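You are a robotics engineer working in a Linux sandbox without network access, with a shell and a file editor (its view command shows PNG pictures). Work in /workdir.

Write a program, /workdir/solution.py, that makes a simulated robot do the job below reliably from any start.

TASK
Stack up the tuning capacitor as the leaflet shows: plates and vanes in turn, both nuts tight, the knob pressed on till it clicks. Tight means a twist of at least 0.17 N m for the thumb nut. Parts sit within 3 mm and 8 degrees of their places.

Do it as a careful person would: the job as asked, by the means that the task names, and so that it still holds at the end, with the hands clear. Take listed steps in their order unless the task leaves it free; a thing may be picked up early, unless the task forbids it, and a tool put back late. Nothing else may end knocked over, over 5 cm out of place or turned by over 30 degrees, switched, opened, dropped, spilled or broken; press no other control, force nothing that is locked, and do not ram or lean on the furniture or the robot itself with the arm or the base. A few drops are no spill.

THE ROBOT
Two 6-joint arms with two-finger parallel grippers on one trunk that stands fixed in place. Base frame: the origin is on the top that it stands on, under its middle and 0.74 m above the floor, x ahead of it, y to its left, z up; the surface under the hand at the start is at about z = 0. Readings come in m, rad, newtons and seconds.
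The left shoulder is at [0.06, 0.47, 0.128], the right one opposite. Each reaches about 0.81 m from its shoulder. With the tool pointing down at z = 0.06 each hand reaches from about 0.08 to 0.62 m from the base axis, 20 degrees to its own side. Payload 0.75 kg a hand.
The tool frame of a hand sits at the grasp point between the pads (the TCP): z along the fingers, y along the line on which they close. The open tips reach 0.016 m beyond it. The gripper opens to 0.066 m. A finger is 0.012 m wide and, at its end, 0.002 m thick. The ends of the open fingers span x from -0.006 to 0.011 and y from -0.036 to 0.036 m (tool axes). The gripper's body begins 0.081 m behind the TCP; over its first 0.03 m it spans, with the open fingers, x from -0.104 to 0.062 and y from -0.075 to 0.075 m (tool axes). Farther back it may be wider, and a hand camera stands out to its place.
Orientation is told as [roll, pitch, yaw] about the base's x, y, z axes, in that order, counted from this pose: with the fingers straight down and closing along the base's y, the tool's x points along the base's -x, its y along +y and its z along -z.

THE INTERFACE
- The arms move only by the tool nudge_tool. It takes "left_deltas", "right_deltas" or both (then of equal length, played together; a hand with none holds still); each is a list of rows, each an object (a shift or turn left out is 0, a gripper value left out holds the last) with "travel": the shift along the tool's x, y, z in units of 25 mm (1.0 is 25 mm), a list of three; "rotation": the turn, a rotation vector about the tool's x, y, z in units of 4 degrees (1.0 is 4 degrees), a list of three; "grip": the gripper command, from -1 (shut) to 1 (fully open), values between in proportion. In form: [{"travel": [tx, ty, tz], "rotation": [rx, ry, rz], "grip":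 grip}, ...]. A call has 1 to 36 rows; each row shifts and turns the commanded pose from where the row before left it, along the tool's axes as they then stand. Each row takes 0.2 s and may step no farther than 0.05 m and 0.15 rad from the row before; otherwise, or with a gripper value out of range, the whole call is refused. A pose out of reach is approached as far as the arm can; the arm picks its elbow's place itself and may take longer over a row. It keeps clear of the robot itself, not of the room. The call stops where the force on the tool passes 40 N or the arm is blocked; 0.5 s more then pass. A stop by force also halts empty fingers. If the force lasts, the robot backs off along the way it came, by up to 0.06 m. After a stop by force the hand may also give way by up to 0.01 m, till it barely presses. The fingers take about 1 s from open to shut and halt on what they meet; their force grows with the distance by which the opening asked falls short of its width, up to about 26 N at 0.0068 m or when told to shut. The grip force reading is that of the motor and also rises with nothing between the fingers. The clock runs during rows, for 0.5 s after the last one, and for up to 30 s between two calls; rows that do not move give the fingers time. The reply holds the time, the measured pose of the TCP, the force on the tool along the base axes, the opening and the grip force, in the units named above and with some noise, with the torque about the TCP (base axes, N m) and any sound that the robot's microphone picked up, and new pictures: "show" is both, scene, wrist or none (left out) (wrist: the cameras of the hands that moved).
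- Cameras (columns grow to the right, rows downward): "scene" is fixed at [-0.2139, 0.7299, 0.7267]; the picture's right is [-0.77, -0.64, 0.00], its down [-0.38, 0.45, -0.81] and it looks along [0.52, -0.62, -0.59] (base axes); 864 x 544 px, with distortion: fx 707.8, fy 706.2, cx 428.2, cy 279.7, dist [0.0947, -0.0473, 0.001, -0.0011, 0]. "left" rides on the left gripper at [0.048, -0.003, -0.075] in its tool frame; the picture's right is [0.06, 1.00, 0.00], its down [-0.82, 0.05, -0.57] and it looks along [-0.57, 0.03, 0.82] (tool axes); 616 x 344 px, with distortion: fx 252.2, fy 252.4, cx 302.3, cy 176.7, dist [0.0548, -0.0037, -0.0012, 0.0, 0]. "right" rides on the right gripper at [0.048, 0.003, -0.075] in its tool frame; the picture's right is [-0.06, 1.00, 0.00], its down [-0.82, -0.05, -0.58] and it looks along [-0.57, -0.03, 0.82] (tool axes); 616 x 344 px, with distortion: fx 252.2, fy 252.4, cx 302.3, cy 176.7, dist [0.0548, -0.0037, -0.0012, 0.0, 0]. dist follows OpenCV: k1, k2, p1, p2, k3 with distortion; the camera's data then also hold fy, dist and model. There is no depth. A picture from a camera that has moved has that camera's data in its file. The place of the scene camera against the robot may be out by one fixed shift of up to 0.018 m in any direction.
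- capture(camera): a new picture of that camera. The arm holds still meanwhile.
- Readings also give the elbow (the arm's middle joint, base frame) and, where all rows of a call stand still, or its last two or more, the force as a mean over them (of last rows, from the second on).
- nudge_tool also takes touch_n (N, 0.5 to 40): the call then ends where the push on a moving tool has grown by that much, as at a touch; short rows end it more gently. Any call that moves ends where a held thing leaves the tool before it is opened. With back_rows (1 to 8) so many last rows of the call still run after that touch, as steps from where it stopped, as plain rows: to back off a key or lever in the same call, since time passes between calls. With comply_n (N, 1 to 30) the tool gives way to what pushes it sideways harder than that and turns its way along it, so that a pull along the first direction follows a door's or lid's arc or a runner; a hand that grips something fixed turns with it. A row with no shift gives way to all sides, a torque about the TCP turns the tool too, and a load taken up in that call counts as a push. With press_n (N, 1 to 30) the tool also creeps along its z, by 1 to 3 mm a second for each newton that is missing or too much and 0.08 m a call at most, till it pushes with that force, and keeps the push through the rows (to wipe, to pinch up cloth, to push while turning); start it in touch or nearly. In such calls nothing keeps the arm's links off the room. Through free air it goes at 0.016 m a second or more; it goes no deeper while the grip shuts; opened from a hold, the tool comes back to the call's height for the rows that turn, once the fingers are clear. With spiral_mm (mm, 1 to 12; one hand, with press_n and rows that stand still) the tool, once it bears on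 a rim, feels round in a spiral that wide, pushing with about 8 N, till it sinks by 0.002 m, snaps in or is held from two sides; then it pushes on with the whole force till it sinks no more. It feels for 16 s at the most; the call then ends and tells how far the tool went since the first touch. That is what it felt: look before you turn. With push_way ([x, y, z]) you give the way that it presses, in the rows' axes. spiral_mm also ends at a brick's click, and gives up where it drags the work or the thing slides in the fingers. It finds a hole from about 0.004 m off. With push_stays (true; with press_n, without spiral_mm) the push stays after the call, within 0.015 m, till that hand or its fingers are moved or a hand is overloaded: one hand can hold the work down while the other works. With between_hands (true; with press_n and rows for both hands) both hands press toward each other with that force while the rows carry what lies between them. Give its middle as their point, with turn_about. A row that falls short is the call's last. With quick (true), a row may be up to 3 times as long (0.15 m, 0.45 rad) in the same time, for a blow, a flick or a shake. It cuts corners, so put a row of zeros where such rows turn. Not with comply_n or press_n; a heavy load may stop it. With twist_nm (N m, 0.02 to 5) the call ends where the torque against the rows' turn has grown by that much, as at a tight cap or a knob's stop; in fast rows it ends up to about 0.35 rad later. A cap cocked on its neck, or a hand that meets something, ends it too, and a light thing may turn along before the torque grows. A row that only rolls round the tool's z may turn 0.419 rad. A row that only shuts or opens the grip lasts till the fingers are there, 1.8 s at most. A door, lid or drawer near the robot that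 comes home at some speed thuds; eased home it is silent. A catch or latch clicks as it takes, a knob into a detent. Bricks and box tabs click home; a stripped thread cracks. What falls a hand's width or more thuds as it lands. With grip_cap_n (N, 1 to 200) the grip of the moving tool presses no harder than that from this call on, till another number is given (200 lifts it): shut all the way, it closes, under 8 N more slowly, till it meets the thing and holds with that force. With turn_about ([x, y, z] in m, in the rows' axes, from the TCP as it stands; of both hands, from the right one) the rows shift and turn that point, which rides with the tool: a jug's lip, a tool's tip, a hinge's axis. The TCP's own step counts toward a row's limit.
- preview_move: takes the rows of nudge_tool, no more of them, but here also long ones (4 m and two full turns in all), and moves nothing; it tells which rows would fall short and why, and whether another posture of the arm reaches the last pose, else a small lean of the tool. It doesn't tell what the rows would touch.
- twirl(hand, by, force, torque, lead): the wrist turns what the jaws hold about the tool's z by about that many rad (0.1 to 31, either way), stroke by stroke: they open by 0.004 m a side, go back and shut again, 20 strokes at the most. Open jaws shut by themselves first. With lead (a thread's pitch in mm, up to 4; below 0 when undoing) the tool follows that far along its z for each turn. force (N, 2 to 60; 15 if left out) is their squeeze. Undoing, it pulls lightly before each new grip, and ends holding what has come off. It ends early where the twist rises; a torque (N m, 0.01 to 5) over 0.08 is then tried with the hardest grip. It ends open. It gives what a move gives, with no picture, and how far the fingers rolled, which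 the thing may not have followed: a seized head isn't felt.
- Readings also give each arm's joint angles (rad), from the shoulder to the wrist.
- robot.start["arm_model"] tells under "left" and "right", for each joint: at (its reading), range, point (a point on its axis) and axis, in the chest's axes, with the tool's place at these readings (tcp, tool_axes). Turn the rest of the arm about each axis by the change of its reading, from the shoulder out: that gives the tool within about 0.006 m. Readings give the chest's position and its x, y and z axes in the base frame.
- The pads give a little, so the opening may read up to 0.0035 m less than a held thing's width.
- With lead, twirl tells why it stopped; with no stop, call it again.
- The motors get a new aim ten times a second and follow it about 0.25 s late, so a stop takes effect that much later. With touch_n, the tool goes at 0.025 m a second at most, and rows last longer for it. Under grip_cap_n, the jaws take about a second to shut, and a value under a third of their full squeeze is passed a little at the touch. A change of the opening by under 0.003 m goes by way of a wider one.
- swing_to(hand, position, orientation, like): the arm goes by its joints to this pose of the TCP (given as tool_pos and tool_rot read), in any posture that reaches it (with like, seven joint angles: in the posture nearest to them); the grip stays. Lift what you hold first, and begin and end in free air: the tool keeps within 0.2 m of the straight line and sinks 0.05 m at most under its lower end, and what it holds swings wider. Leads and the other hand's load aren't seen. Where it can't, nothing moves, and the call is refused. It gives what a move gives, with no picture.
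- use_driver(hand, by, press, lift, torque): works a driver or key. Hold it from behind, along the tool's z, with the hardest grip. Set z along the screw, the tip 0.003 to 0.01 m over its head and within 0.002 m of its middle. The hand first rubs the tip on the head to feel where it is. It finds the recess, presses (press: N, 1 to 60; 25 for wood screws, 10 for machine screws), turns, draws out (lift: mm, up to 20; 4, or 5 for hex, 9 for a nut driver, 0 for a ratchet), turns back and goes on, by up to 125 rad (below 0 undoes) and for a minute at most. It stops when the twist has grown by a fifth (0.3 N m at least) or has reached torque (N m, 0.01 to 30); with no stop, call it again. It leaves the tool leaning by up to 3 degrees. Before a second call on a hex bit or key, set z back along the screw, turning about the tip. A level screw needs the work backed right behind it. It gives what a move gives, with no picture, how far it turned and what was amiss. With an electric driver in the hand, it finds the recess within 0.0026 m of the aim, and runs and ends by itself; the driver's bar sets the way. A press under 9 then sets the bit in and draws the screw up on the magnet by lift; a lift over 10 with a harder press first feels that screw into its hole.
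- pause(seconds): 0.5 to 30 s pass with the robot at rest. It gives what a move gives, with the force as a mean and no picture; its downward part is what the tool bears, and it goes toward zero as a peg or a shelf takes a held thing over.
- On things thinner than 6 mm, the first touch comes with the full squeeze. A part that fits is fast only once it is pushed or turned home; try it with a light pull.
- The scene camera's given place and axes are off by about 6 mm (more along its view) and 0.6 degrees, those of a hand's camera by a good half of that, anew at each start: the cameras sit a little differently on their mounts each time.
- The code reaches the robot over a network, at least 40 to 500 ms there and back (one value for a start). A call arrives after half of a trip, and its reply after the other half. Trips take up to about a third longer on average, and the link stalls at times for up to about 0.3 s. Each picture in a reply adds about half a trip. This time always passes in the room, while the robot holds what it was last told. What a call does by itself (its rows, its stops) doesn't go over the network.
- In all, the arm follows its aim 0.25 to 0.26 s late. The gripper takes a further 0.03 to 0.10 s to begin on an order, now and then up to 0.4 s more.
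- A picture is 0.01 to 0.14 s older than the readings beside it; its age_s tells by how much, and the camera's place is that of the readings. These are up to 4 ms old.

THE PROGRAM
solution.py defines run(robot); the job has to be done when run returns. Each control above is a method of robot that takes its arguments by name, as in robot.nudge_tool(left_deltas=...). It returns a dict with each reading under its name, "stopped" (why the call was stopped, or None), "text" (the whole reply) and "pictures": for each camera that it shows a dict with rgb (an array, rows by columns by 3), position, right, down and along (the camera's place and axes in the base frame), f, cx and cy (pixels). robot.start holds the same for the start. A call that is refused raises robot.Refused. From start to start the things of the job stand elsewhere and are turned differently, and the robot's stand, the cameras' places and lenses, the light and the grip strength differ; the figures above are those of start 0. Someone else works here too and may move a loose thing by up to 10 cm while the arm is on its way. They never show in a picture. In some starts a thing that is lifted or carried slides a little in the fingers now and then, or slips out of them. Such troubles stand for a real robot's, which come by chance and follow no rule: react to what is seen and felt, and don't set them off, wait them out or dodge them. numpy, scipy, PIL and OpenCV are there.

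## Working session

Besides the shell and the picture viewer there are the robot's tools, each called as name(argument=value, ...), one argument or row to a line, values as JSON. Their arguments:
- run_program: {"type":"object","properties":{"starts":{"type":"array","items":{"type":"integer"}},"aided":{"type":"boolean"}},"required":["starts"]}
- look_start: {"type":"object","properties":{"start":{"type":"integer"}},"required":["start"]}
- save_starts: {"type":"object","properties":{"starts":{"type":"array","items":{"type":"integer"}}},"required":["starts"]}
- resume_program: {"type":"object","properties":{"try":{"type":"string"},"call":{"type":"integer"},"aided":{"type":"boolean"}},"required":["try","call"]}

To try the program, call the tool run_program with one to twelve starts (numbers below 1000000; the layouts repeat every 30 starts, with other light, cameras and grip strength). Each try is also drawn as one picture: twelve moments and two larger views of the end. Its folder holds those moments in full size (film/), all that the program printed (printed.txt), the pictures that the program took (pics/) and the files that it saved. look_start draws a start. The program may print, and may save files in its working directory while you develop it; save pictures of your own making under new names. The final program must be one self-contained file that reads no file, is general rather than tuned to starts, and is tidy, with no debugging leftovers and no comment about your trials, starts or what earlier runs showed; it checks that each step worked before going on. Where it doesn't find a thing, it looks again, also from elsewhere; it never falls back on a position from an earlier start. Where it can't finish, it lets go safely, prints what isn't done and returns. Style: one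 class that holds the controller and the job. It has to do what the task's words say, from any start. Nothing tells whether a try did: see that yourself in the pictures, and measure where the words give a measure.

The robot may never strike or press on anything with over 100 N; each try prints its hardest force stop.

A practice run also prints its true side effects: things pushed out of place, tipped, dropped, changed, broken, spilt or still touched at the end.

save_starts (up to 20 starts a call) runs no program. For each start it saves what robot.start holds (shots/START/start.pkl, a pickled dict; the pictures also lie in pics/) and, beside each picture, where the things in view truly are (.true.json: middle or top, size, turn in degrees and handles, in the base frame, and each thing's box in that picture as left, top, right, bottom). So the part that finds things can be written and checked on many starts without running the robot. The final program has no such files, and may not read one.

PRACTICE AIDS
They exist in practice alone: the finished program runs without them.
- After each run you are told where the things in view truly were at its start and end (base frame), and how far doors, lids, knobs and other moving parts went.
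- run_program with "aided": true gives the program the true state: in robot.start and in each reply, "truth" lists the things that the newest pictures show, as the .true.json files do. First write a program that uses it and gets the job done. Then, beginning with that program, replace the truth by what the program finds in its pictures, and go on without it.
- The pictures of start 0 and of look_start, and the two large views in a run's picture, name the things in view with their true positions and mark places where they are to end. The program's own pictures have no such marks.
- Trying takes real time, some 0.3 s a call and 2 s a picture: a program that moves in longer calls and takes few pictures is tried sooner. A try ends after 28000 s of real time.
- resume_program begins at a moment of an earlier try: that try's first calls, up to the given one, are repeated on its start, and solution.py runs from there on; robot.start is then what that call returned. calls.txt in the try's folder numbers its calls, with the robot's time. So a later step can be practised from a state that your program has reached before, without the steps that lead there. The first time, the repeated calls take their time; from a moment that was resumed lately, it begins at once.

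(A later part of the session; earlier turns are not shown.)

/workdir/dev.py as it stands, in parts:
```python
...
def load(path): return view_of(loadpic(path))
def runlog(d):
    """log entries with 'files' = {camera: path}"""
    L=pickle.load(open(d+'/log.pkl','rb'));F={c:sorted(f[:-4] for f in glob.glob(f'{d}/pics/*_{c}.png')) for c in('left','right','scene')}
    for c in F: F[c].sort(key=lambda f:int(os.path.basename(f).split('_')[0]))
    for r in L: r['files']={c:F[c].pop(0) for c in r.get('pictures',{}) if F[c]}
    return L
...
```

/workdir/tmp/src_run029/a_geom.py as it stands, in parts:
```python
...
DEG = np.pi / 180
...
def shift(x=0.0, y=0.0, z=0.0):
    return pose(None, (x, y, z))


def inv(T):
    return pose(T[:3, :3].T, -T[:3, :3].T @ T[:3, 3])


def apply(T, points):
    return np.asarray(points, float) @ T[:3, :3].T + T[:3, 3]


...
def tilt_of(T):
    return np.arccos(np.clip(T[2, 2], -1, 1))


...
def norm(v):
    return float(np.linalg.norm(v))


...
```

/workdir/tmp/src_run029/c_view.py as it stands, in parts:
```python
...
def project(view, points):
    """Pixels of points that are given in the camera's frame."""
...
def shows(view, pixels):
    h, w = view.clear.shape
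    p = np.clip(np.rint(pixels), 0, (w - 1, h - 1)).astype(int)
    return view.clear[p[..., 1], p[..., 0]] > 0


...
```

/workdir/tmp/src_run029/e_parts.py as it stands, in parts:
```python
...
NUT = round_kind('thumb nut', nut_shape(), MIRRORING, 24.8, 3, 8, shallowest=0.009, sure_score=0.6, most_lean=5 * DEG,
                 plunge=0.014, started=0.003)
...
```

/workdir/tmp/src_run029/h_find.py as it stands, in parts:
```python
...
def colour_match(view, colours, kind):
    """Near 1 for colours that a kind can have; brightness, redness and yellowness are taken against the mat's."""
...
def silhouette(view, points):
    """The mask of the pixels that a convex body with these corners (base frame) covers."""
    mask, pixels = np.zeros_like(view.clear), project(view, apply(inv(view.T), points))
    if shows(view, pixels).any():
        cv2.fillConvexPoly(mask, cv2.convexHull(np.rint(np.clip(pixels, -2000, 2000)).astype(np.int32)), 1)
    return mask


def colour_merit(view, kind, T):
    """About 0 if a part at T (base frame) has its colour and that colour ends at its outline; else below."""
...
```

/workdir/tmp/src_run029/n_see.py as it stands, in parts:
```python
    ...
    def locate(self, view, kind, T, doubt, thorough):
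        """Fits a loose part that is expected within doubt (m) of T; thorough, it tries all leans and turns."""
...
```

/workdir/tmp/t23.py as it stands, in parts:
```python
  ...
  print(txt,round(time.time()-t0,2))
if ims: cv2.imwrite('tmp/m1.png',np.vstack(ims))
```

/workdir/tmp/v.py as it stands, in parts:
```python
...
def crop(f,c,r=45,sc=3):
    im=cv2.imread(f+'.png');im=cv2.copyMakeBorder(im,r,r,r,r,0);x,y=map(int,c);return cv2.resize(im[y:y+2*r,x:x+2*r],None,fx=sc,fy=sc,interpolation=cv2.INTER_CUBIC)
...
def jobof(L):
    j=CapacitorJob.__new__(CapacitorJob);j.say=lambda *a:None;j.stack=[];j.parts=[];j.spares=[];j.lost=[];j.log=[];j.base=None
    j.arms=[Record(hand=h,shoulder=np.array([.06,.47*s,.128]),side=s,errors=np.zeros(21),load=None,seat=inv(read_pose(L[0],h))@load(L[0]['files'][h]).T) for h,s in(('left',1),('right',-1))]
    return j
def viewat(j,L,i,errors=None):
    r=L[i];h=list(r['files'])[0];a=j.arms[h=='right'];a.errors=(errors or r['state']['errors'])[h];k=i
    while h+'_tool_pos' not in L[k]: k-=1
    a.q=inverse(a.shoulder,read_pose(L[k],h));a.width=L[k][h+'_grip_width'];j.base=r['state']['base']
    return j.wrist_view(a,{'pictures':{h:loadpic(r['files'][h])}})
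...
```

View /workdir/runs/029_start131/film.png

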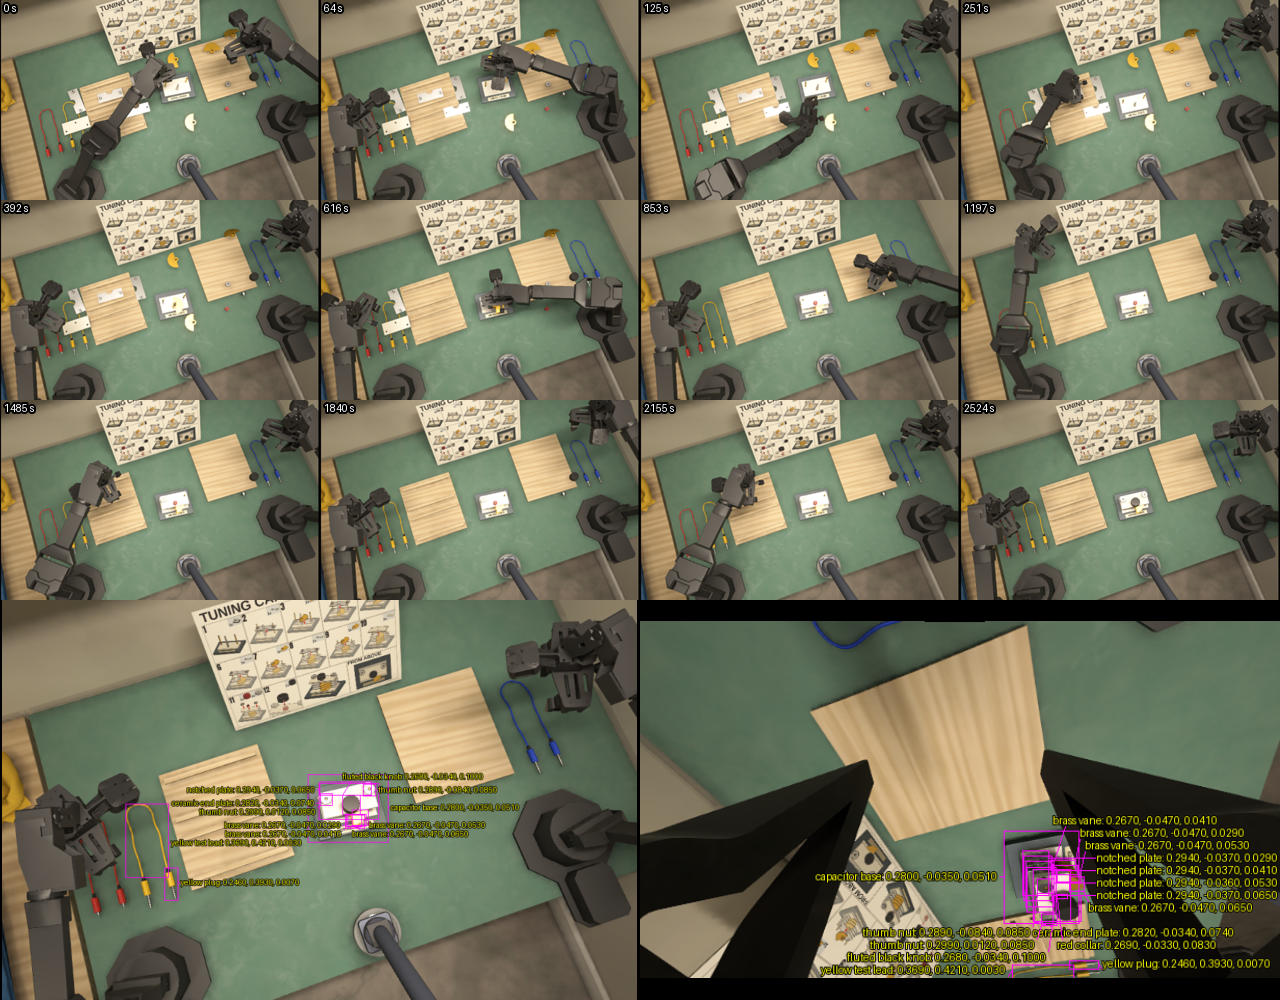

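```bash
cd /workdir
grep -n "thumb nut" runs/029_start131/trace.txt | grep -v "locate" | cut -c1-200 | head -70; grep -n "locate thumb nut" runs/029_start131/trace.txt | grep -E "\[0\.2[0-3][0-9]+ -0\.3[4-6]" | cut -c1-150 | head -60
```

```text
71:30 138s found thumb nut 44 ((0.82 [0.2792 -0.3066 0.0070]))
345:267 829s ===== 10 thumb nut 0
384:332 1004s SEAT thumb nut 0.79 78 [-0.3 0.1 -0.1 -24.3 -30.5 0.0] -0.36 (0.79 0.77 0.69 0.26 0.26 0.25)
386:332 1004s ===== 11 thumb nut 0
412:345 1050s found thumb nut 44 ()
434:358 1110s found thumb nut 44 ((0.74 [0.7298 0.2012 0.0176]))
442:365 1156s LOST thumb nut [0.7338 0.2012 0.0227]
443:365 1156s ===== 11 thumb nut 1
452:370 1186s found thumb nut 6 ()
461:375 1217s found thumb nut 3 ()
483:387 1261s found thumb nut 44 ()
504:400 1317s found thumb nut 44 ()
526:413 1376s found thumb nut 44 ((0.47 [0.2301 0.3423 0.0174]))
534:419 1419s LOST thumb nut [0.2358 0.3423 0.0143]
535:419 1419s ===== 11 thumb nut 2
560:431 1464s found thumb nut 43 ()
578:444 1522s found thumb nut 44 ()
598:457 1580s found thumb nut 44 ((0.47 [0.5437 0.1416 0.0184]))
606:463 1624s LOST thumb nut [0.5482 0.1415 0.0230]
607:463 1624s ===== 11 thumb nut 3
628:475 1670s found thumb nut 44 ()
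647:488 1727s found thumb nut 44 ((0.56 [0.7302 0.3975 0.0185]))
655:494 1764s LOST thumb nut [0.7346 0.3974 0.0233]
656:494 1764s ===== 11 thumb nut 4
665:498 1788s found thumb nut 5 ()
673:502 1812s found thumb nut 3 ()
696:514 1855s found thumb nut 44 ()
715:527 1911s found thumb nut 44 ()
737:540 1969s found thumb nut 44 ((0.45 [0.1600 0.5050 0.0113]))
739:540 1969s LOST thumb nut [0.1600 0.5049 0.0048]
740:540 1969s ===== 11 thumb nut 5
758:553 2026s found thumb nut 43 ()
777:566 2081s found thumb nut 44 ()
796:579 2139s found thumb nut 44 ()
817:592 2197s found thumb nut 44 ((0.53 [0.2142 -0.3536 0.0096]))
828:600 2228s put down thumb nut [0.1415 -0.2287 0.0222]
829:604 2240s ===== 11 thumb nut 6
869:687 2452s SEAT thumb nut 0.70 78 [-0.2 -0.1 -0.6 -2.7 -6.1 0.0] -0.30 (0.70 0.67 0.47 0.32 0.23 0.14)
53:30 138s locate thumb nut (0.56 73 [0.2204 -0.3509 0.0154] 26.53)
54:30 138s locate thumb nut (0.51 80 [0.2200 -0.3551 0.0123] 1.22)
391:345 1050s locate thumb nut (0.59 73 [0.2204 -0.3497 0.0158] 27.45)
392:345 1050s locate thumb nut (0.57 59 [0.2254 -0.3493 0.0184] 95.27)
393:345 1050s locate thumb nut (0.53 80 [0.2226 -0.3550 0.0176] 1.70)
418:358 1110s locate thumb nut (0.44 78 [0.2244 -0.3423 0.0080] 93.86)
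467:387 1261s locate thumb nut (0.46 77 [0.2245 -0.3646 0.0164] 95.26)
489:400 1317s locate thumb nut (0.43 65 [0.2212 -0.3558 0.0156] 1.92)
510:413 1376s locate thumb nut (0.49 78 [0.2228 -0.3600 0.0013] 97.35)
540:431 1464s locate thumb nut (0.57 73 [0.2208 -0.3497 0.0162] 24.58)
541:431 1464s locate thumb nut (0.54 59 [0.2250 -0.3492 0.0188] 95.70)
542:431 1464s locate thumb nut (0.51 80 [0.2225 -0.3560 0.0163] 1.70)
566:444 1522s locate thumb nut (0.53 79 [0.2247 -0.3505 0.0183] 93.77)
584:457 1580s locate thumb nut (0.49 78 [0.2243 -0.3577 0.0104] 97.52)
612:475 1670s locate thumb nut (0.52 77 [0.2232 -0.3619 0.0019] 95.73)
634:488 1727s locate thumb nut (0.45 79 [0.2248 -0.3459 0.0209] 94.26)
679:514 1855s locate thumb nut (0.58 73 [0.2208 -0.3495 0.0158] 27.08)
680:514 1855s locate thumb nut (0.46 71 [0.2235 -0.3593 0.0049] 84.64)
681:514 1855s locate thumb nut (0.56 80 [0.2230 -0.3562 0.0176] 1.42)
702:527 1911s locate thumb nut (0.53 78 [0.2255 -0.3497 0.0191] 94.42)
721:540 1969s locate thumb nut (0.54 71 [0.2235 -0.3531 0.0055] 82.82)
745:553 2026s locate thumb nut (0.58 73 [0.2172 -0.3522 0.0104] 25.18)
746:553 2026s locate thumb nut (0.62 77 [0.2239 -0.3476 0.0068] 95.80)
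747:553 2026s locate thumb nut (0.54 80 [0.2225 -0.3555 0.0167] 1.92)
764:566 2081s locate thumb nut (0.50 78 [0.2247 -0.3479 0.0137] 94.80)
783:579 2139s locate thumb nut (0.50 77 [0.2224 -0.3606 0.0015] 97.88)
802:592 2197s locate thumb nut (0.59 71 [0.2184 -0.3520 0.0131] 43.35)
803:592 2197s locate thumb nut (0.44 79 [0.2237 -0.3572 0.0109] 91.32)
804:592 2197s locate thumb nut (0.78 94 [0.2142 -0.3536 0.0096] 91.75)
820:593 2211s locate thumb nut (0.71 88 [0.2161 -0.3540 0.0146] 91.22)
822:595 2215s locate thumb nut (0.57 79 [0.2170 -0.3536 0.0132] 89.41)
823:595 2215s locate thumb nut (0.56 80 [0.2169 -0.3537 0.0133] 89.55)
```

```bash
cd /workdir && sed -n 387,442p runs/029_start131/trace.txt | cut -c1-130; cat src/h_find.py
```

```text
345 1050s found end plate 0 ()
345 1050s found plate 0 ()
345 1050s found vane 0 ()
345 1050s found knob 0 ((0.70 [0.2739 -0.4334 0.0127]))
345 1050s locate thumb nut (0.59 73 [0.2204 -0.3497 0.0158] 27.45)
345 1050s locate thumb nut (0.57 59 [0.2254 -0.3493 0.0184] 95.27)
345 1050s locate thumb nut (0.53 80 [0.2226 -0.3550 0.0176] 1.70)
345 1050s locate thumb nut (0.51 77 [0.2505 -0.4765 0.0139] 46.70)
345 1050s locate thumb nut (0.45 73 [0.2266 -0.4830 0.0234] 74.04)
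345 1050s locate thumb nut (0.39 79 [0.2255 -0.5263 0.0167] 56.72)
345 1050s locate thumb nut (0.64 76 [0.5520 0.1432 0.0188] 88.30)
345 1050s locate thumb nut (0.51 79 [0.5533 0.1361 0.0100] 109.69)
345 1050s locate thumb nut (0.33 80 [0.5495 0.1329 0.0107] 0.66)
345 1050s locate thumb nut (0.62 46 [0.5454 -0.1181 0.0097] 74.15)
345 1050s locate thumb nut (0.36 79 [0.5544 -0.1015 0.0244] 2.18)
345 1050s locate thumb nut (0.41 80 [0.5532 -0.1001 0.0239] 1.25)
345 1050s locate thumb nut (0.49 71 [0.2498 0.3925 0.0098] 86.05)
345 1050s locate thumb nut (0.57 72 [0.2505 0.4477 0.0030] 89.49)
345 1050s locate thumb nut (0.65 61 [0.2525 -0.1991 0.0130] 57.91)
345 1050s locate thumb nut (0.57 78 [0.2529 -0.1940 0.0167] 96.10)
345 1050s locate thumb nut (0.54 78 [0.2493 -0.2018 0.0166] 57.64)
345 1050s locate thumb nut (0.62 39 [0.2257 0.4538 0.0060] 92.41)
345 1050s locate thumb nut (0.40 73 [0.2277 0.4550 0.0076] 75.60)
345 1050s locate thumb nut (0.50 79 [0.2310 0.4534 0.0183] 92.26)
345 1050s locate thumb nut (0.43 42 [0.7345 0.2958 0.0163] 135.18)
345 1050s found thumb nut 44 ()
345 1050s found collar 0 ()
358 1110s found end plate 0 ()
358 1110s found plate 0 ()
358 1110s found vane 0 ()
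358 1110s found knob 0 ((0.70 [0.2739 -0.4334 0.0127]))
358 1110s locate thumb nut (0.44 78 [0.2244 -0.3423 0.0080] 93.86)
358 1110s locate thumb nut (0.46 61 [0.7249 -0.4108 0.0168] 138.74)
358 1110s locate thumb nut (0.45 79 [0.2260 -0.4837 0.0208] 107.74)
358 1110s locate thumb nut (0.50 62 [0.2504 0.3996 0.0033] 128.16)
358 1110s locate thumb nut (0.60 78 [0.2291 0.4423 0.0087] 45.74)
358 1110s locate thumb nut (0.47 80 [0.2313 0.4533 0.0241] 91.25)
358 1110s locate thumb nut (0.54 79 [0.2466 0.4490 -0.0026] 94.34)
358 1110s locate thumb nut (0.23 52 [0.2242 -0.5276 0.0008] 1.37)
358 1110s locate thumb nut (0.70 78 [0.5471 0.1432 0.0237] 89.29)
358 1110s locate thumb nut (0.59 80 [0.5469 0.1333 0.0249] 52.83)
358 1110s locate thumb nut (0.60 79 [0.5529 0.1421 0.0145] 74.32)
358 1110s locate thumb nut (0.44 42 [0.5428 -0.2149 0.0207] 1.32)
358 1110s locate thumb nut (0.31 73 [0.7297 -0.5125 0.0128] 44.61)
358 1110s locate thumb nut (0.53 77 [0.2453 -0.2058 0.0108] 58.66)
358 1110s locate thumb nut (0.56 64 [0.5423 -0.1767 0.0286] 28.85)
358 1110s locate thumb nut (0.72 54 [0.7298 0.2012 0.0176] 141.19)
358 1110s found thumb nut 44 ((0.74 [0.7298 0.2012 0.0176]))
358 1110s found collar 0 ()
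358 1110s grasp left 9 7.98 14.06 50.18
360 1126s locate thumb nut (0.35 76 [0.7252 0.2071 0.0029] 29.86)
365 1156s locate thumb nut (0.35 77 [0.7268 0.1887 0.0097] 54.38)
365 1156s locate thumb nut (0.35 76 [0.7258 0.2148 0.0148] 61.45)
365 1156s locate thumb nut (0.16 80 [0.7167 0.1839 0.0218] 5.39)
365 1156s locate thumb nut (0.35 77 [0.7268 0.1887 0.0097] 54.38)
365 1156s LOST thumb nut [0.7338 0.2012 0.0227]


# ---------------------------------------------------------------- finding things anywhere in a picture

FINE = 0.002


def from_above(view, z=0.012):
    """The picture redrawn on a square grid at height z, x along its rows; None if it shows no table."""
    shown = GRID[mat_at(view, GRID, 0.55) != 0]
    if len(shown) < 200:
        return None
    spans = [np.arange(low - 0.02, high + 0.02, FINE) for low, high in zip(shown.min(0)[:2], shown.max(0)[:2])]
    grid = np.stack(np.meshgrid(*spans, z, indexing='ij'), -1)[:, :, 0]
    pixels = project(view, apply(inv(view.T), grid)).astype(np.float32)
    smooth = cv2.GaussianBlur(view.image, (0, 0), 0.3 * FINE * view.f[0] / view.T[2, 3])
    return Record(view=view, grid=grid, image=cv2.remap(smooth, pixels[..., 0], pixels[..., 1], cv2.INTER_LINEAR),
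                  clear=(mat_at(view, grid, 0.55) != 0).astype(np.uint8), allowed=None, responses=None)


def colour_match(view, colours, kind):
    """Near 1 for colours that a kind can have; brightness, redness and yellowness are taken against the mat's."""
    red, green, blue = np.moveaxis(np.log(colours + 4) - view.mat_colour, -1, 0)
    traits = np.stack([green, red - green, green - blue], -1)
    low, high = np.transpose(kind.colour)
    excess = np.maximum(np.maximum(low - traits, traits - high), 0) / (0.15, 0.05, 0.05)
    return np.exp(-0.5 * (excess ** 2).sum(-1))


def silhouette(view, points):
    """The mask of the pixels that a convex body with these corners (base frame) covers."""
    mask, pixels = np.zeros_like(view.clear), project(view, apply(inv(view.T), points))
    if shows(view, pixels).any():
        cv2.fillConvexPoly(mask, cv2.convexHull(np.rint(np.clip(pixels, -2000, 2000)).astype(np.int32)), 1)
    return mask


def colour_merit(view, kind, T):
    """About 0 if a part at T (base frame) has its colour and that colour ends at its outline; else below."""
    body = silhouette(view, apply(T, kind.points))
    distance = cv2.distanceTransform(1 - body, cv2.DIST_L2, 3)
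    inside, around = (body > 0) & (view.clear > 0), (distance > 1.5) & (distance < 2.5 + np.sqrt(body.sum()) / 4) & (view.clear > 0)
    if not inside.any() or not around.any():
        return -1.0
    shares = [colour_match(view, view.image[where], kind).mean() for where in (inside, around)]
    return 0.6 * min(shares[0] - 0.6, 0.1) - (1.2 if kind is COLLAR else 0.5) * shares[1]


def peaks(scores, least, most):
    """The cells of the highest local maxima."""
    rows, columns = np.nonzero((scores >= cv2.dilate(scores, np.ones((11, 11)))) & (scores > least))
    order = np.argsort(-scores[rows, columns])[:most]
    return list(zip(rows[order], columns[order]))


def outline_match(above, kind):
    """For each cell: how well a level part with its middle there matches the edges, and at which turn."""
    edges = kind.shape.edges
    rims = edges[(edges[:, 9] >= 0) & (edges[:, 5] == 0) & (edges[:, 2] < 25)]
    rims = rims[::1 + len(rims) // 90]
    pad, (height, width) = int(kind.radius / FINE) + 2, above.clear.shape
    responses = np.pad(edge_responses(above), ((0, 0), (pad, pad), (pad, pad)), constant_values=0.15)
    best, yaws = np.zeros((height, width), np.float32), np.zeros((height, width))
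    for yaw in np.arange(72) * 5 * DEG:
        cells = np.rint((rims[:, :3] * MM - kind.middle) @ rot_z(yaw).T / FINE).astype(int) + pad
        normals = rims[:, 6:9] @ rot_z(yaw).T
        bins = np.rint(np.arctan2(normals[:, 0], normals[:, 1]) / np.pi * 8).astype(int) % 8
        scores = np.zeros_like(best)
        for index, (row, column, _) in zip(bins, cells):
            scores += responses[index, row:row + height, column:column + width]
        yaws[scores > best] = yaw
        best = np.maximum(best, scores)
    return best / len(rims), yaws


def open_at(above, point, radius):
    """Whether nearly all within radius of a point is open to be searched in this view from above."""
    near = np.linalg.norm(above.grid[..., :2] - point[:2], axis=-1) < radius
    return (above.allowed & near).sum() > 0.7 * np.pi * (radius / FINE) ** 2


def likely_places(above, kind, most):
    """Level poses in which a part may lie: flat kinds go by outline and colour, round ones by a spot of colour."""
    if not above.allowed.any():
        return []
    match = colour_match(above.view, above.image, kind).astype(np.float32)
    if kind.round:
        size = kind.points[:, 0].max() / FINE
        scores = cv2.GaussianBlur(match * above.allowed, (0, 0), 0.5 * size) - cv2.GaussianBlur(match, (0, 0), 1.4 * size)
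        yaws = np.zeros_like(scores)
    else:
        scores, yaws = outline_match(above, kind)
        scores *= 0.6 + 0.4 * np.minimum(1.5 * cv2.GaussianBlur(match * above.allowed, (0, 0), 5), 1)
    return [Record(view=above.view, T=flat(*above.grid[cell][:2], yaws[cell]) @ shift(*-kind.middle[:2]), merit=scores[cell])
            for cell in peaks(scores * above.allowed, 0.12 if kind.round else 0.25, most)]
```

```bash
cd /workdir && cat tmp/v.py | head -60; cat dev.py | head -50; cat src/q_base.py | head -60; grep -n SEARCHES src/*.py
```

```text
exec(open('dev.py').read())
def crop(f,c,r=45,sc=3):
    im=cv2.imread(f+'.png');im=cv2.copyMakeBorder(im,r,r,r,r,0);x,y=map(int,c);return cv2.resize(im[y:y+2*r,x:x+2*r],None,fx=sc,fy=sc,interpolation=cv2.INTER_CUBIC)
def pic(L,i): return list(L[i]['files'].values())[0]
def jobof(L):
    j=CapacitorJob.__new__(CapacitorJob);j.say=lambda *a:None;j.stack=[];j.parts=[];j.spares=[];j.lost=[];j.log=[];j.base=None
    j.arms=[Record(hand=h,shoulder=np.array([.06,.47*s,.128]),side=s,errors=np.zeros(21),load=None,seat=inv(read_pose(L[0],h))@load(L[0]['files'][h]).T) for h,s in(('left',1),('right',-1))]
    return j
def viewat(j,L,i,errors=None):
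    r=L[i];h=list(r['files'])[0];a=j.arms[h=='right'];a.errors=(errors or r['state']['errors'])[h];k=i
    while h+'_tool_pos' not in L[k]: k-=1
    a.q=inverse(a.shoulder,read_pose(L[k],h));a.width=L[k][h+'_grip_width'];j.base=r['state']['base']
    return j.wrist_view(a,{'pictures':{h:loadpic(r['files'][h])}})
def nearest(v,r,name):
    T=[t for t in r['truth'] if t['name']==name]
    return min(T,key=lambda t:norm(t['centre']-v.T[:3,3])) if T else None
def joint(V,Ts,make,par,free,sig,reaches=(3,2,2,1.5,1.5,1.5)):
    par=dict(par);Ts=list(Ts);T0=list(Ts)
    for reach in reaches:
        S=make(par);Sk=[make({**par,k:par[k]+.01}) for k in free];H=np.eye(len(free))*1.;g=np.zeros(len(free));R=[]
        for i,v in enumerate(V):
            Ts[i]=T=fit_shape(v,S,Ts[i],sig,(reach,),prior=T0[i]).T;eye=inv(T)[:3,3]
            P,tg,seen=outline(S,eye);pl=apply(T,P);uv=project(v,pl);seen&=shows(v,uv);al=project(v,pl+tg@T[:3,:3].T*1e-4)-uv;al/=np.linalg.norm(al,axis=1)[:,None]+1e-9
            P,uv,n=P[seen],uv[seen],np.c_[al[seen,1],-al[seen,0]];off,st=find_edges(v,uv,n,np.ceil(reach),.6*reach)
            J=((np.array([project(v,apply(T@twist(d),P)) for d in np.eye(6)*1e-5])-uv)*n).sum(2).T/1e-5
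            K=((np.array([project(v,apply(T,outline(s,eye)[0][seen])) for s in Sk])-uv)*n).sum(2).T/.01
            w=np.minimum(st/15,1)/(1+(off/(.35*reach))**2)**2/.25;A=np.linalg.inv(J.T@(w[:,None]*J)+np.diag(1/np.square(sig)));B=K.T@(w[:,None]*J)
            pr=J.T@(w*off)-twist_of(inv(T0[i])@T)/np.square(sig)
            H+=K.T@(w[:,None]*K)-B@A@B.T;g+=K.T@(w*off)-B@A@pr;R.append(off[st>0])
        x=np.linalg.solve(H,g)*1.3
        for k,d in zip(free,x): par[k]+=d
    sd=np.sqrt(np.diag(np.linalg.inv(H)))
    print(' '.join(f'{k}={par[k]:.2f}({s:.2f})' for k,s in zip(free,sd)),'mad',np.median(np.abs(np.concatenate(R))).round(3))
    return par,Ts
import os; os.environ['OMP_NUM_THREADS']='1'; os.environ['OPENBLAS_NUM_THREADS']='1'
import glob,json,pickle,sys,time
sys.path.insert(0,'/workdir')
from mont import mont
for _f in sorted(glob.glob('/workdir/src/*.py')):
    if os.path.basename(_f)<'m': exec(compile(open(_f).read(),_f,'exec'))
_j=''.join(open(f).read() for f in sorted(glob.glob('/workdir/src/*.py')) if os.path.basename(f)>='m')
if _j: open('/workdir/tmp/JOB.py','w').write(_j);exec(compile(_j,'/workdir/tmp/JOB.py','exec'))
np.set_printoptions(linewidth=200,suppress=True,precision=4)
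def loadpic(path):
    p=json.load(open(path+'.json'));p['rgb']=cv2.imread(path+'.png')[...,::-1].copy();return p
def load(path): return view_of(loadpic(path))
def runlog(d):
    """log entries with 'files' = {camera: path}"""
    L=pickle.load(open(d+'/log.pkl','rb'));F={c:sorted(f[:-4] for f in glob.glob(f'{d}/pics/*_{c}.png')) for c in('left','right','scene')}
    for c in F: F[c].sort(key=lambda f:int(os.path.basename(f).split('_')[0]))
    for r in L: r['files']={c:F[c].pop(0) for c in r.get('pictures',{}) if F[c]}
    return L
def draw(v,items,sc=3,crop=True,pad=8):
    im=cv2.resize(v.rgb[...,::-1],None,fx=sc,fy=sc,interpolation=cv2.INTER_CUBIC);A=[]
    for k,(S,T,*cov) in enumerate(items):
        _,uv,_=seen_edges(v,S,T,*cov);A.append(uv)
        for u in (uv+.5)*sc-.5: cv2.circle(im,tuple((u*8).round().astype(int)),7,[(255,0,255),(255,255,0),(0,0,255),(255,0,0)][k%4],-1,cv2.LINE_AA,3)
    uv=np.vstack(A) if A else []
    if crop and len(uv):
        a=np.maximum((uv.min(0)-pad)*sc,0).astype(int);b=((uv.max(0)+pad)*sc).astype(int);im=im[a[1]:b[1],a[0]:b[0]]
    return im
def truth(s):
    T={}
    for f in sorted(glob.glob(f'/workdir/shots/{s%30}/pics/*.true.json')):
        for t in json.load(open(f))['things']: T[(t['name'],tuple(t['centre']))]=t
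    return list(T.values())

    # ------------------------------------------------------------ finding the base and drawing it within reach

    def open_table(self, above):
        """The cells of a view from above that show the table, with none of the tall things before it."""
        coarse, eye = above.grid[1::3, 1::3], above.view.T[:3, 3]
        cells, gaps = coarse.reshape(-1, 3), []
        for height in (0.0, 0.03, 0.06, 0.1, 0.15, 0.2):
            points = cells + (eye - cells) * min(1.0, height / eye[2])
            gaps += [self.beyond_room(points, False) - 0.04 * height]
            gaps += [beyond_column(points, arm.shoulder, 0.1, 0.03) for arm in self.arms]
        free = (np.min(gaps, 0) > 0) & (cells[:, 0] > 0.02) & (cells[:, 1] < self.table_edge)
        free = cv2.resize(free.reshape(coarse.shape[:2]).astype(np.uint8), above.clear.shape[::-1])
        return free * above.clear > 0

    def find_base(self, views):
        """Searches these views for the base and marks its place; tells whether it was found."""
        places = []
        for view in views:
            above = from_above(view, 0.02)
            if above is not None:
                above.allowed = self.open_table(above)
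                places += likely_places(above, BASE, 3)
        best = Record(score=0.55, T=None)
        for place in sorted(places, key=lambda place: -place.merit)[:24]:
            view = place.view
            guesses = [inv(view.T) @ place.T @ flat(0, 0, yaw + about, z)
                       for yaw in (-0.05, 0, 0.05) for about in (0, np.pi) for z in (-0.025, -0.008, 0.008, 0.025)]
            fit = best_fit(view, stacked_shape(self.stack), guesses, 14, [0.015] * 3 + [0.08] * 3, keep=6)
            if fit is not None and fit.count > 120 and fit.score > best.score:
                best = Record(score=fit.score, T=view.T @ fit.T)
            if best.score > 0.8:
                break
        self.say('found base', best.score, best.T is not None and twist_of(best.T))  #dbg
        if best.T is not None:
            self.mark_base(best.T)
        return best.T is not None

    def mark_base(self, T):
        self.base = flat(*T[:2, 3], yaw_of(T))
        self.marks.append(self.base)

    def clear_map(self):
        """Counts the places as mat that only the base or loose parts cover, for those will not stay there."""
        covered = np.zeros(self.mat.shape, np.uint8)
        bodies = [apply(part.T, part.kind.points) for part in self.parts if lowest_point(part) < 0.005]
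        for body in (apply(self.base, BASE.points), *bodies):
            cells = np.rint((body - GRID[0, 0])[:, 1::-1] / CELL).astype(np.int32)
            cv2.fillConvexPoly(covered, cv2.convexHull(cells), 1)
        self.mat |= cv2.dilate(covered, np.ones((7, 7))) > 0

    def handovers(self, T):
        """How many parts would have to change hands with the base at T; a pin that no arm reaches counts for far more."""
        def ease(x, y):
            point = apply(T, (x * MM, y * MM, 0))
            return np.array([np.clip((0.565 - norm(point[:2] - arm.shoulder[:2])) / 0.025, 0, 1) for arm in self.arms])

        posts, shaft = [ease(side * POST_X, POST_Y) for side in (-1, 1)], ease(0, SHAFT_Y)
        across = np.maximum(ease(-36, POST_Y), ease(36, POST_Y))
        count = 12 * sum(1 - pin.max() for pin in (*posts, shaft))
src/g_map.py:8:SEARCHES = ((0.52, 0.15, 0.3), (0.48, -0.35, 0.24), (0.44, 0.6, 0.24), (0.4, -0.75, 0.2), (0.36, 1.0, 0.2))  # least score, turn, height
src/s_job.py:57:        return any(self.finds_more(kind, self.survey(turned, height), least) for least, turned, height in SEARCHES)
```

```bash
cd /workdir && cat > tmp/t28.py <<'EOF'
exec(open('tmp/v.py').read())
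L=runlog('runs/029_start131');j=jobof(L)
P=np.array([.219,-.353,.012]);ims=[]
j.base=None
for i in list(range(1,20))+list(range(333,420))+list(range(580,600)):
    r=L[i]
    if 'right' not in r['files']: continue
    v=viewat(j,L,i,L[333]['state']['errors']);j.base=L[i]['state']['base']
    uv=project(v,apply(inv(v.T),P[None]))
    if not shows(v,uv)[0]: continue
    f=j.locate(v,NUT,shift(*P[:2]),.01,True)
    if f is None: print(i,None);continue
    body=silhouette(v,apply(f.T,NUT.points));ins=(body>0)&(v.clear>0)
    c=np.log(v.image[ins]+4)-v.mat_colour;tr=np.stack([c[:,1],c[:,0]-c[:,1],c[:,1]-c[:,2]],-1)
    print(i,round(norm(v.T[:3,3]-P),2),round(f.score,2),round(tilt_of(f.T)/DEG),round(colour_merit(v,NUT,f.T),2),colour_match(v,v.image[ins],NUT).mean().round(2),np.percentile(tr,[20,50,80],axis=0).T.round(2).tolist())
    im=crop(r['files']['right'],uv[0],25,5);cv2.putText(im,str(i),(2,14),0,.5,(0,255,255));ims.append(im)
ims=ims[:20]
while len(ims)%5: ims.append(ims[0]*0)
cv2.imwrite('tmp/m1.png',np.vstack([np.hstack(ims[k:k+5]) for k in range(0,len(ims),5)]))
EOF
python3 tmp/t28.py
```

```text
13 0.42 0.5 1 -0.1 0.55 [[-0.83, -0.46, -0.13], [0.06, 0.14, 0.23], [-0.05, 0.01, 0.05]]
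17 0.45 0.58 27 -0.13 0.49 [[-0.79, -0.58, -0.22], [0.05, 0.13, 0.22], [-0.06, -0.01, 0.04]]
340 0.42 0.53 0 -0.1 0.55 [[-0.81, -0.52, -0.21], [0.09, 0.16, 0.23], [-0.04, 0.02, 0.07]]
341 0.37 0.46 95 -0.29 0.4 [[-0.63, -0.3, -0.21], [0.03, 0.09, 0.2], [-0.02, 0.0, 0.06]]
345 0.45 0.61 28 -0.12 0.5 [[-0.81, -0.52, -0.23], [0.06, 0.14, 0.23], [-0.05, 0.01, 0.07]]
354 0.37 0.51 1 -0.09 0.57 [[-0.92, -0.48, -0.16], [0.09, 0.17, 0.24], [-0.05, 0.01, 0.08]]
355 None
382 0.42 0.55 0 -0.1 0.55 [[-0.82, -0.54, -0.22], [0.07, 0.14, 0.22], [-0.05, 0.01, 0.06]]
383 0.37 0.48 95 -0.26 0.46 [[-0.65, -0.33, -0.22], [0.05, 0.1, 0.21], [-0.02, 0.0, 0.06]]
387 0.45 0.58 27 -0.14 0.47 [[-0.84, -0.51, -0.23], [0.05, 0.11, 0.22], [-0.05, 0.01, 0.07]]
396 0.37 0.46 1 -0.08 0.59 [[-0.89, -0.48, -0.16], [0.09, 0.18, 0.25], [-0.05, 0.01, 0.06]]
397 0.32 0.47 94 -0.15 0.68 [[-0.45, -0.29, -0.08], [0.07, 0.14, 0.24], [-0.03, -0.02, 0.03]]
409 0.31 0.49 97 -0.27 0.45 [[-0.88, -0.44, -0.35], [0.06, 0.11, 0.24], [-0.03, 0.01, 0.06]]
587 0.38 0.61 43 -0.12 0.47 [[-1.03, -0.68, -0.38], [0.06, 0.17, 0.25], [-0.04, 0.01, 0.07]]
589 None
592 0.32 0.78 91 -0.01 0.74 [[-0.6, -0.32, -0.02], [0.1, 0.21, 0.25], [-0.06, 0.0, 0.04]]
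593 0.17 0.7 91 -0.18 0.35 [[-1.45, -0.91, -0.28], [-0.07, 0.15, 0.29], [-0.0, 0.07, 0.13]]
595 0.13 0.57 87 -0.19 0.32 [[-1.39, -1.05, -0.08], [-0.06, 0.09, 0.3], [0.0, 0.07, 0.13]]
```

View /workdir/tmp/m1.png

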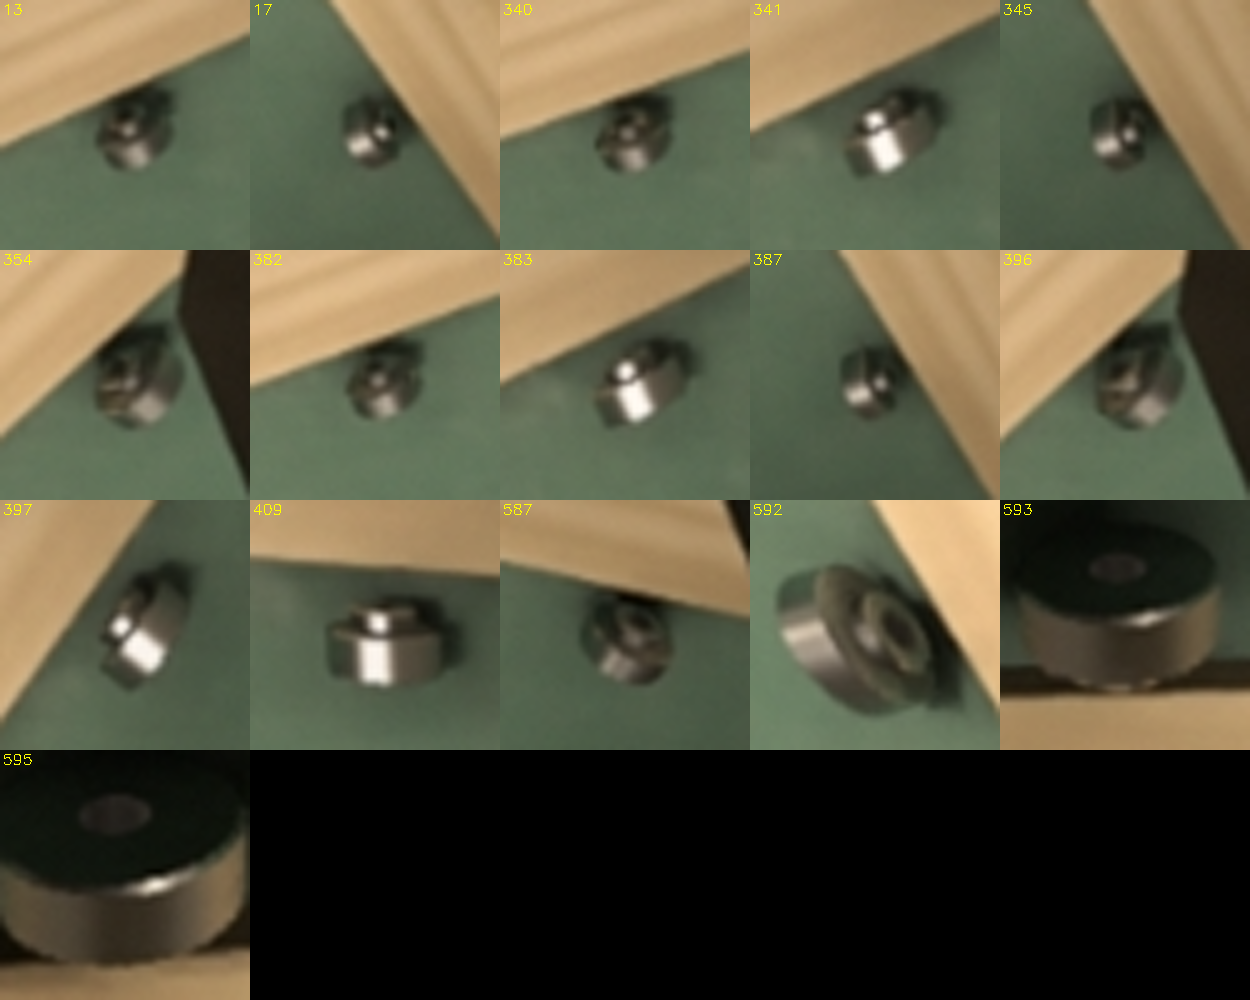

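```bash
cd /workdir && cat tr.sh; ./tr.sh 029_start148 171 317 | cut -c1-170 | grep -v "found .* 0 (" | head -150
```

```text
#!/bin/bash
# tr.sh RUN [from to]  : compact trace
grep -v " locate \| below \| load \| base \(left\|right\)\| fingers \| settle \| grasp \(left\|right\)\|s    \[" runs/$1/trace.txt | sed -e 's/; the commanded pose is now the measured one//; s/(the readings are from after the stop)//; s/\(SEAT.*\) (.*/\1/' | awk -v a=${2:-0} -v b=${3:-99999} '$1>=a && $1<=b' | cut -c1-150
171 563s SEAT vane 0.80 139 [-0.2 0.3 -0.5 -2.6 4.8 -2.5] 0.0564
171 563s TRUTH ()
171 563s ===== 6 plate 0
178 584s at grasp [-0.2630 0.1613 -0.1270] [-2.1 -1.6 -3.7 5.4 5.1 -1.6] (1.60 1.00 11.40)
179 586s shut 0.0443 0.0443
181 590s put down plate [0.5250 0.2490 0.0210]
185 598s ===== 6 plate 1
190 608s at grasp [-0.0530 0.1665 -0.2888] [-1.5 0.1 -0.2 -0.9 1.7 0.7] (-0.40 -0.20 2.60)
191 609s shut 0.0439 0.0443
192 612s STOPPED stopped in row 10 (left hand): the held thing left the tool
192 612s LOST plate [0.5255 0.2493 0.0000]
195 617s ===== 6 plate 2
199 644s flipped 0.91 0.84
199 644s flipped 0.75 0.71
199 644s found plate 3 ((0.96 [0.5277 0.2757 0.0058]))
200 653s flipped 0.92 0.81
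205 664s at grasp [-0.2192 0.0741 -0.0167] [-1.6 -2.0 0.2 5.1 -0.4 0.8] (-0.50 -0.10 10.40)
206 666s shut 0.0442 0.0443
212 683s over [0.3 0.1 5.3 0.3 -0.4 6.1]
213 685s plunged [0.0 0.6 -9.8 -0.0 0.1 -11.2] 0.0096 (-0.30 -0.70 0.80)
214 688s lowered -0.0020 [0.0914 0.1619 0.2610 0.0898 -0.0734 0.7641] (1.20 -3.60 9.70)
217 694s SEAT plate 0.83 247 [-0.1 0.3 0.0 -0.3 1.7 -2.7] -0.20
217 694s TRUTH ()
217 694s ===== 7 vane 0
224 716s at grasp [-0.2099 -0.0856 0.0162] [-1.2 -1.0 1.2 -1.3 -5.0 -2.2] (0.50 0.30 1.20)
225 718s shut 0.0506 0.0519
227 723s STOPPED stopped in row 7 (right hand): the held thing left the tool
227 723s LOST vane [0.2027 -0.0915 0.0000]
230 727s ===== 7 vane 1
234 756s flipped 0.69 0.86
234 756s found vane 4 ((0.92 [0.1368 -0.1345 0.0060]))
236 770s flipped 0.63 0.77
240 779s at grasp [-0.0209 0.5440 0.4872] [-5.9 -0.7 -2.7 -0.2 -11.3 8.1] (-1.50 11.80 8.60)
241 781s shut 0.0498 0.0519
242 783s put down vane [0.1711 0.0425 0.0330]
243 790s SOUND heard thud
243 790s STOPPED stopped in row 20 (left hand): the held thing left the tool
243 790s LOST vane [0.1670 0.0172 0.0000]
246 794s ===== 7 vane 2
250 816s flipped 0.67 0.63
250 816s flipped 0.64 0.64
250 816s found vane 2 ()
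255 847s flipped 0.52 0.81
255 847s found vane 1 ((0.87 [0.0530 -0.1014 0.0063]))
257 864s flipped 0.65 0.89
261 873s at grasp [0.5979 -0.4975 0.5712] [-0.7 -6.7 -7.4 19.6 -8.0 8.3] (3.00 -23.50 24.70)
261 873s shut 0.0646 0.0519
263 877s ===== 7 vane 3
269 891s at grasp [-0.1938 0.1419 0.0017] [1.9 -1.1 -9.2 7.8 -7.1 -5.5] (6.70 -13.70 19.70)
269 891s shut 0.0549 0.0519
271 895s ===== 7 vane 4
278 920s at grasp [-0.0186 -0.0706 -0.0835] [-1.5 0.7 -4.6 -3.9 -2.0 -0.5] (3.10 0.40 4.80)
279 922s shut 0.0511 0.0519
280 925s put down vane [0.1536 0.0360 0.0451]
284 938s ===== 7 vane 5
286 949s flipped 0.34 0.34
286 949s LOST vane [0.1699 0.0413 0.0000]
286 949s ===== 7 vane 6
300 1001s flipped 0.93 0.78
300 1001s found vane 5 ((0.91 [0.1478 0.0210 0.0044]))
301 1011s flipped 0.90 0.79
306 1022s at grasp [-0.0747 0.0955 0.5235] [-1.4 -0.0 -0.3 0.6 -1.1 -3.1] (0.60 1.10 1.30)
307 1024s shut 0.0507 0.0519
312 1037s over [0.5 -0.5 5.5]
313 1039s plunged [-1.7 -0.3 -10.2] 0.0046 (0.80 0.20 1.00)
314 1042s lowered -0.0020 [0.1 1.4 0.7] (-0.10 0.90 7.60)
317 1047s SEAT vane 0.82 122 [0.4 0.9 -0.5 16.5 -6.1 -0.2] 0.0563
317 1047s TRUTH ()
317 1047s ===== 8 end plate 0
```

```bash
cd /workdir && (./tr.sh 029_start122 152 183;echo; ./tr.sh 029_start130 173 260;echo;  ./tr.sh 029_start140 65 90;echo; ./tr.sh 029_start140 144 174) | cut -c1-170 | grep -v "found .* 0 (\|TRUTH\|flipped"; for r in 122 130 140 148; do python3 - <<EOF
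import pickle
L=pickle.load(open('runs/029_start$r/log.pkl','rb'))
print($r,max(x.get('left_grasp_force',0) for x in L),max(x.get('right_grasp_force',0) for x in L))
EOF
done
```

```text
152 471s SEAT plate 0.82 249 [-0.2 0.1 0.9 -7.6 3.4 -3.4] -0.17
152 471s ===== 5 vane 0
159 488s at grasp [-0.2886 -0.0907 -0.1548] [-1.1 -0.6 1.7 -6.2 4.3 3.4] (0.80 -0.30 2.00)
160 489s shut 0.0509 0.0519
161 492s STOPPED stopped in row 10 (right hand): the held thing left the tool
161 492s LOST vane [0.4075 -0.3747 0.0000]
164 496s ===== 5 vane 1
171 513s at grasp [-0.1510 -0.0044 -0.0699] [1.4 1.2 -0.2 6.4 -1.5 2.5] (0.30 -0.50 1.90)
172 514s shut 0.0511 0.0519
177 527s over [-0.4 0.3 6.2]
178 530s plunged [-0.4 -0.7 -10.9] 0.0066 (-1.60 0.70 -0.20)
179 532s lowered 0.0132 [-0.4 0.3 15.7] (0.90 -1.00 1.60)
180 534s lowered -0.0020 [0.2388 -0.0576 0.6491] (0.0000 -1.50 6.30)
183 538s SEAT vane 0.81 146 [0.4 0.1 0.0 -11.8 15.3 -5.4] 0.0492
183 538s ===== 6 plate 0

173 530s SEAT vane 0.76 143 [-0.1 -0.0 0.4 14.4 2.3 1.2] 0.0528
173 530s ===== 6 plate 0
179 550s at grasp [-0.0251 0.2044 0.1428] [-1.5 -0.4 1.4 -1.4 -2.3 -0.6] (-0.10 -0.80 0.90)
180 552s shut 0.0151 0.0160
181 554s STOPPED stopped in row 10 (right hand): the held thing left the tool
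181 554s LOST plate [0.3707 0.0276 0.0000]
184 558s ===== 6 plate 1
189 588s found plate 7 ((0.96 [0.4073 0.0172 0.0067]))
195 609s at grasp [-0.4 0.1 1.0] [-1.1 -1.2 -0.3 3.5 -4.6 3.8] (-2.80 2.60 5.70)
196 611s shut 0.0439 0.0443
201 627s over [-0.1 0.2 6.7 -0.1 -0.0 6.4]
202 629s plunged [0.3 -1.2 -8.4 0.3 -1.1 -9.8] 0.0307 (-0.40 1.00 2.10)
203 631s lowered -0.0020 [-0.2 -0.2 10.4 -0.2 0.2 10.2] (0.60 -0.30 11.90)
206 635s lowered -0.0020 [0.8 -0.0 28.3 0.4 0.3 19.7] (-3.70 10.30 -2.50)
209 638s lowered -0.0020 [0.9 0.6 40.1 0.3 0.7 29.2] (-4.50 12.10 -2.20)
212 642s lowered -0.0020 [-0.0 3.8 48.2 -0.6 3.8 37.6] (-2.70 7.40 -1.70)
215 645s lowered -0.0020 [-2.5 7.8 60.1 -3.3 7.1 47.7] (2.30 -2.90 0.90)
218 648s lowered -0.0020 [-2.4 11.0 69.4 -3.4 10.1 55.5] (1.00 -1.90 -0.40)
221 652s SOUND heard thud, thud
222 653s SHORT (left hand out of reach, approached as far as the arm can: row 1 (row 1: the arm is stretched; short by 0.004 m and 0.017 rad))
223 654s SEAT plate 0.19 121 [-0.1 -0.1 -1.6 3.0 8.3 -6.2] -0.30
228 673s SEAT plate 0.33 271 [-0.1 0.3 -0.6 -11.2 6.9 -2.1] -0.16
228 673s SEAT plate 0.17 185 [0.1 -0.1 36.2 2.5 12.7 -18.3] -0.50
232 695s calibrated right [0.6 0.7 -0.1 -0.8 -1.3 -3.2] [-1.9 1.3 2.4] [0.3 -0.0 0.0 0.0 -0.0 2.7]
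236 722s calibrated left [-0.4 0.5 -1.1 2.0 1.1 -3.6] [-0.6564 -0.0456 -0.4980] [0.3 -0.0 -0.0 -0.0 -0.0 2.7]
237 726s SEAT plate 0.14 259 [-0.0 0.0 36.4 19.9 -6.7 -2.3] -0.28
241 747s SEAT plate 0.30 265 [0.3 0.1 10.6 -5.7 -14.9 9.7] -0.17
241 747s SEAT plate 0.20 182 [-0.1 0.1 36.6 -15.4 8.3 -15.4] -0.51
241 747s LOST plate [0.2871 -0.0396 0.0000]
244 770s found plate 5 ((0.96 [0.2416 -0.1326 0.0075]))
244 770s ===== 6 plate 2
249 789s at grasp [-0.1866 0.1864 0.1986] [1.4 0.3 -0.3 1.0 2.0 0.8] (0.30 -2.60 11.80)
250 790s shut 0.0445 0.0443
255 802s over [0.2 0.3 6.3 0.2 0.4 6.4]
256 804s plunged [0.2 0.6 -9.2 0.2 0.5 -9.5] 0.0033 (0.40 1.30 2.60)
257 806s lowered -0.0020 [0.6 -0.5 2.2 0.6 -0.5 2.1] (1.50 0.90 10.10)
260 811s SEAT plate 0.81 249 [-0.5 -0.3 0.1 -2.2 -1.2 -0.2] -0.17
260 811s ===== 7 vane 0

65 260s SEAT vane 0.78 143 [0.0 0.2 1.0 3.7 22.0 0.9] 0.0568
65 260s ===== 2 plate 0
70 274s at grasp [-0.1280 -0.0949 0.2528] [1.2 -1.1 -0.7 -2.1 5.4 5.8] (-4.20 4.20 32.00)
71 275s STOPPED stopped in row 1 (left hand): the force on the tool passed its limit at 43 N 
71 275s shut 0.0493 0.0443
73 279s ===== 2 plate 1
79 295s at grasp [-0.0841 0.4269 -0.0443] [-0.2 0.7 -0.8 -1.9 5.1 -1.3] (-2.30 1.30 12.90)
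80 296s shut 0.0449 0.0443
85 311s over [-0.3 -0.7 6.6 -0.3 -0.6 6.2]
86 314s plunged [1.6 2.4 -13.5 1.6 1.7 -11.9] 0.0113 (-0.70 0.90 1.00)
87 316s lowered -0.0020 [0.4147 0.4114 -0.3066 0.4140 0.1023 -0.1230] (0.80 -0.30 5.10)
90 323s SEAT plate 0.87 138 [-0.3 0.0 -1.6 -9.0 15.2 -3.2] -0.23
90 323s ===== 3 vane 0

144 461s SEAT vane 0.75 165 [-0.1 -0.0 0.3 -5.3 19.5 5.9] 0.0553
144 461s ===== 6 plate 0
151 482s at grasp [-0.1324 0.2280 -0.0870] [-0.1 -0.2 -0.6 -1.4 -2.5 1.2] (-3.20 0.10 11.20)
152 484s shut 0.0442 0.0443
153 486s STOPPED stopped in row 8 (left hand): the held thing left the tool
153 486s LOST plate [0.2827 0.3192 0.0000]
156 492s ===== 6 plate 1
159 509s found plate 5 ((0.99 [0.2461 0.3208 0.0214]))
164 526s at grasp [-0.1008 0.0212 -0.1548] [-0.6 0.4 -1.1 -0.9 0.1 9.9] (-5.10 3.10 14.20)
165 528s shut 0.0443 0.0443
169 538s over [0.1 0.4 5.4 0.1 0.1 5.6]
170 540s plunged [-0.1 0.6 -11.6 -0.1 0.5 -11.3] 0.0014 (-1.10 -0.50 1.40)
171 542s lowered -0.0020 [-0.4224 -0.3823 0.2834 -0.4224 -0.4750 0.2722] (-0.20 1.40 9.40)
174 548s SEAT plate 0.83 247 [0.1 0.2 0.7 22.0 -6.5 1.5] -0.19
174 548s ===== 7 vane 0
122 21.5 21.6
130 33.4 33.8
140 24.4 24.7
148 33.8 33.8
```

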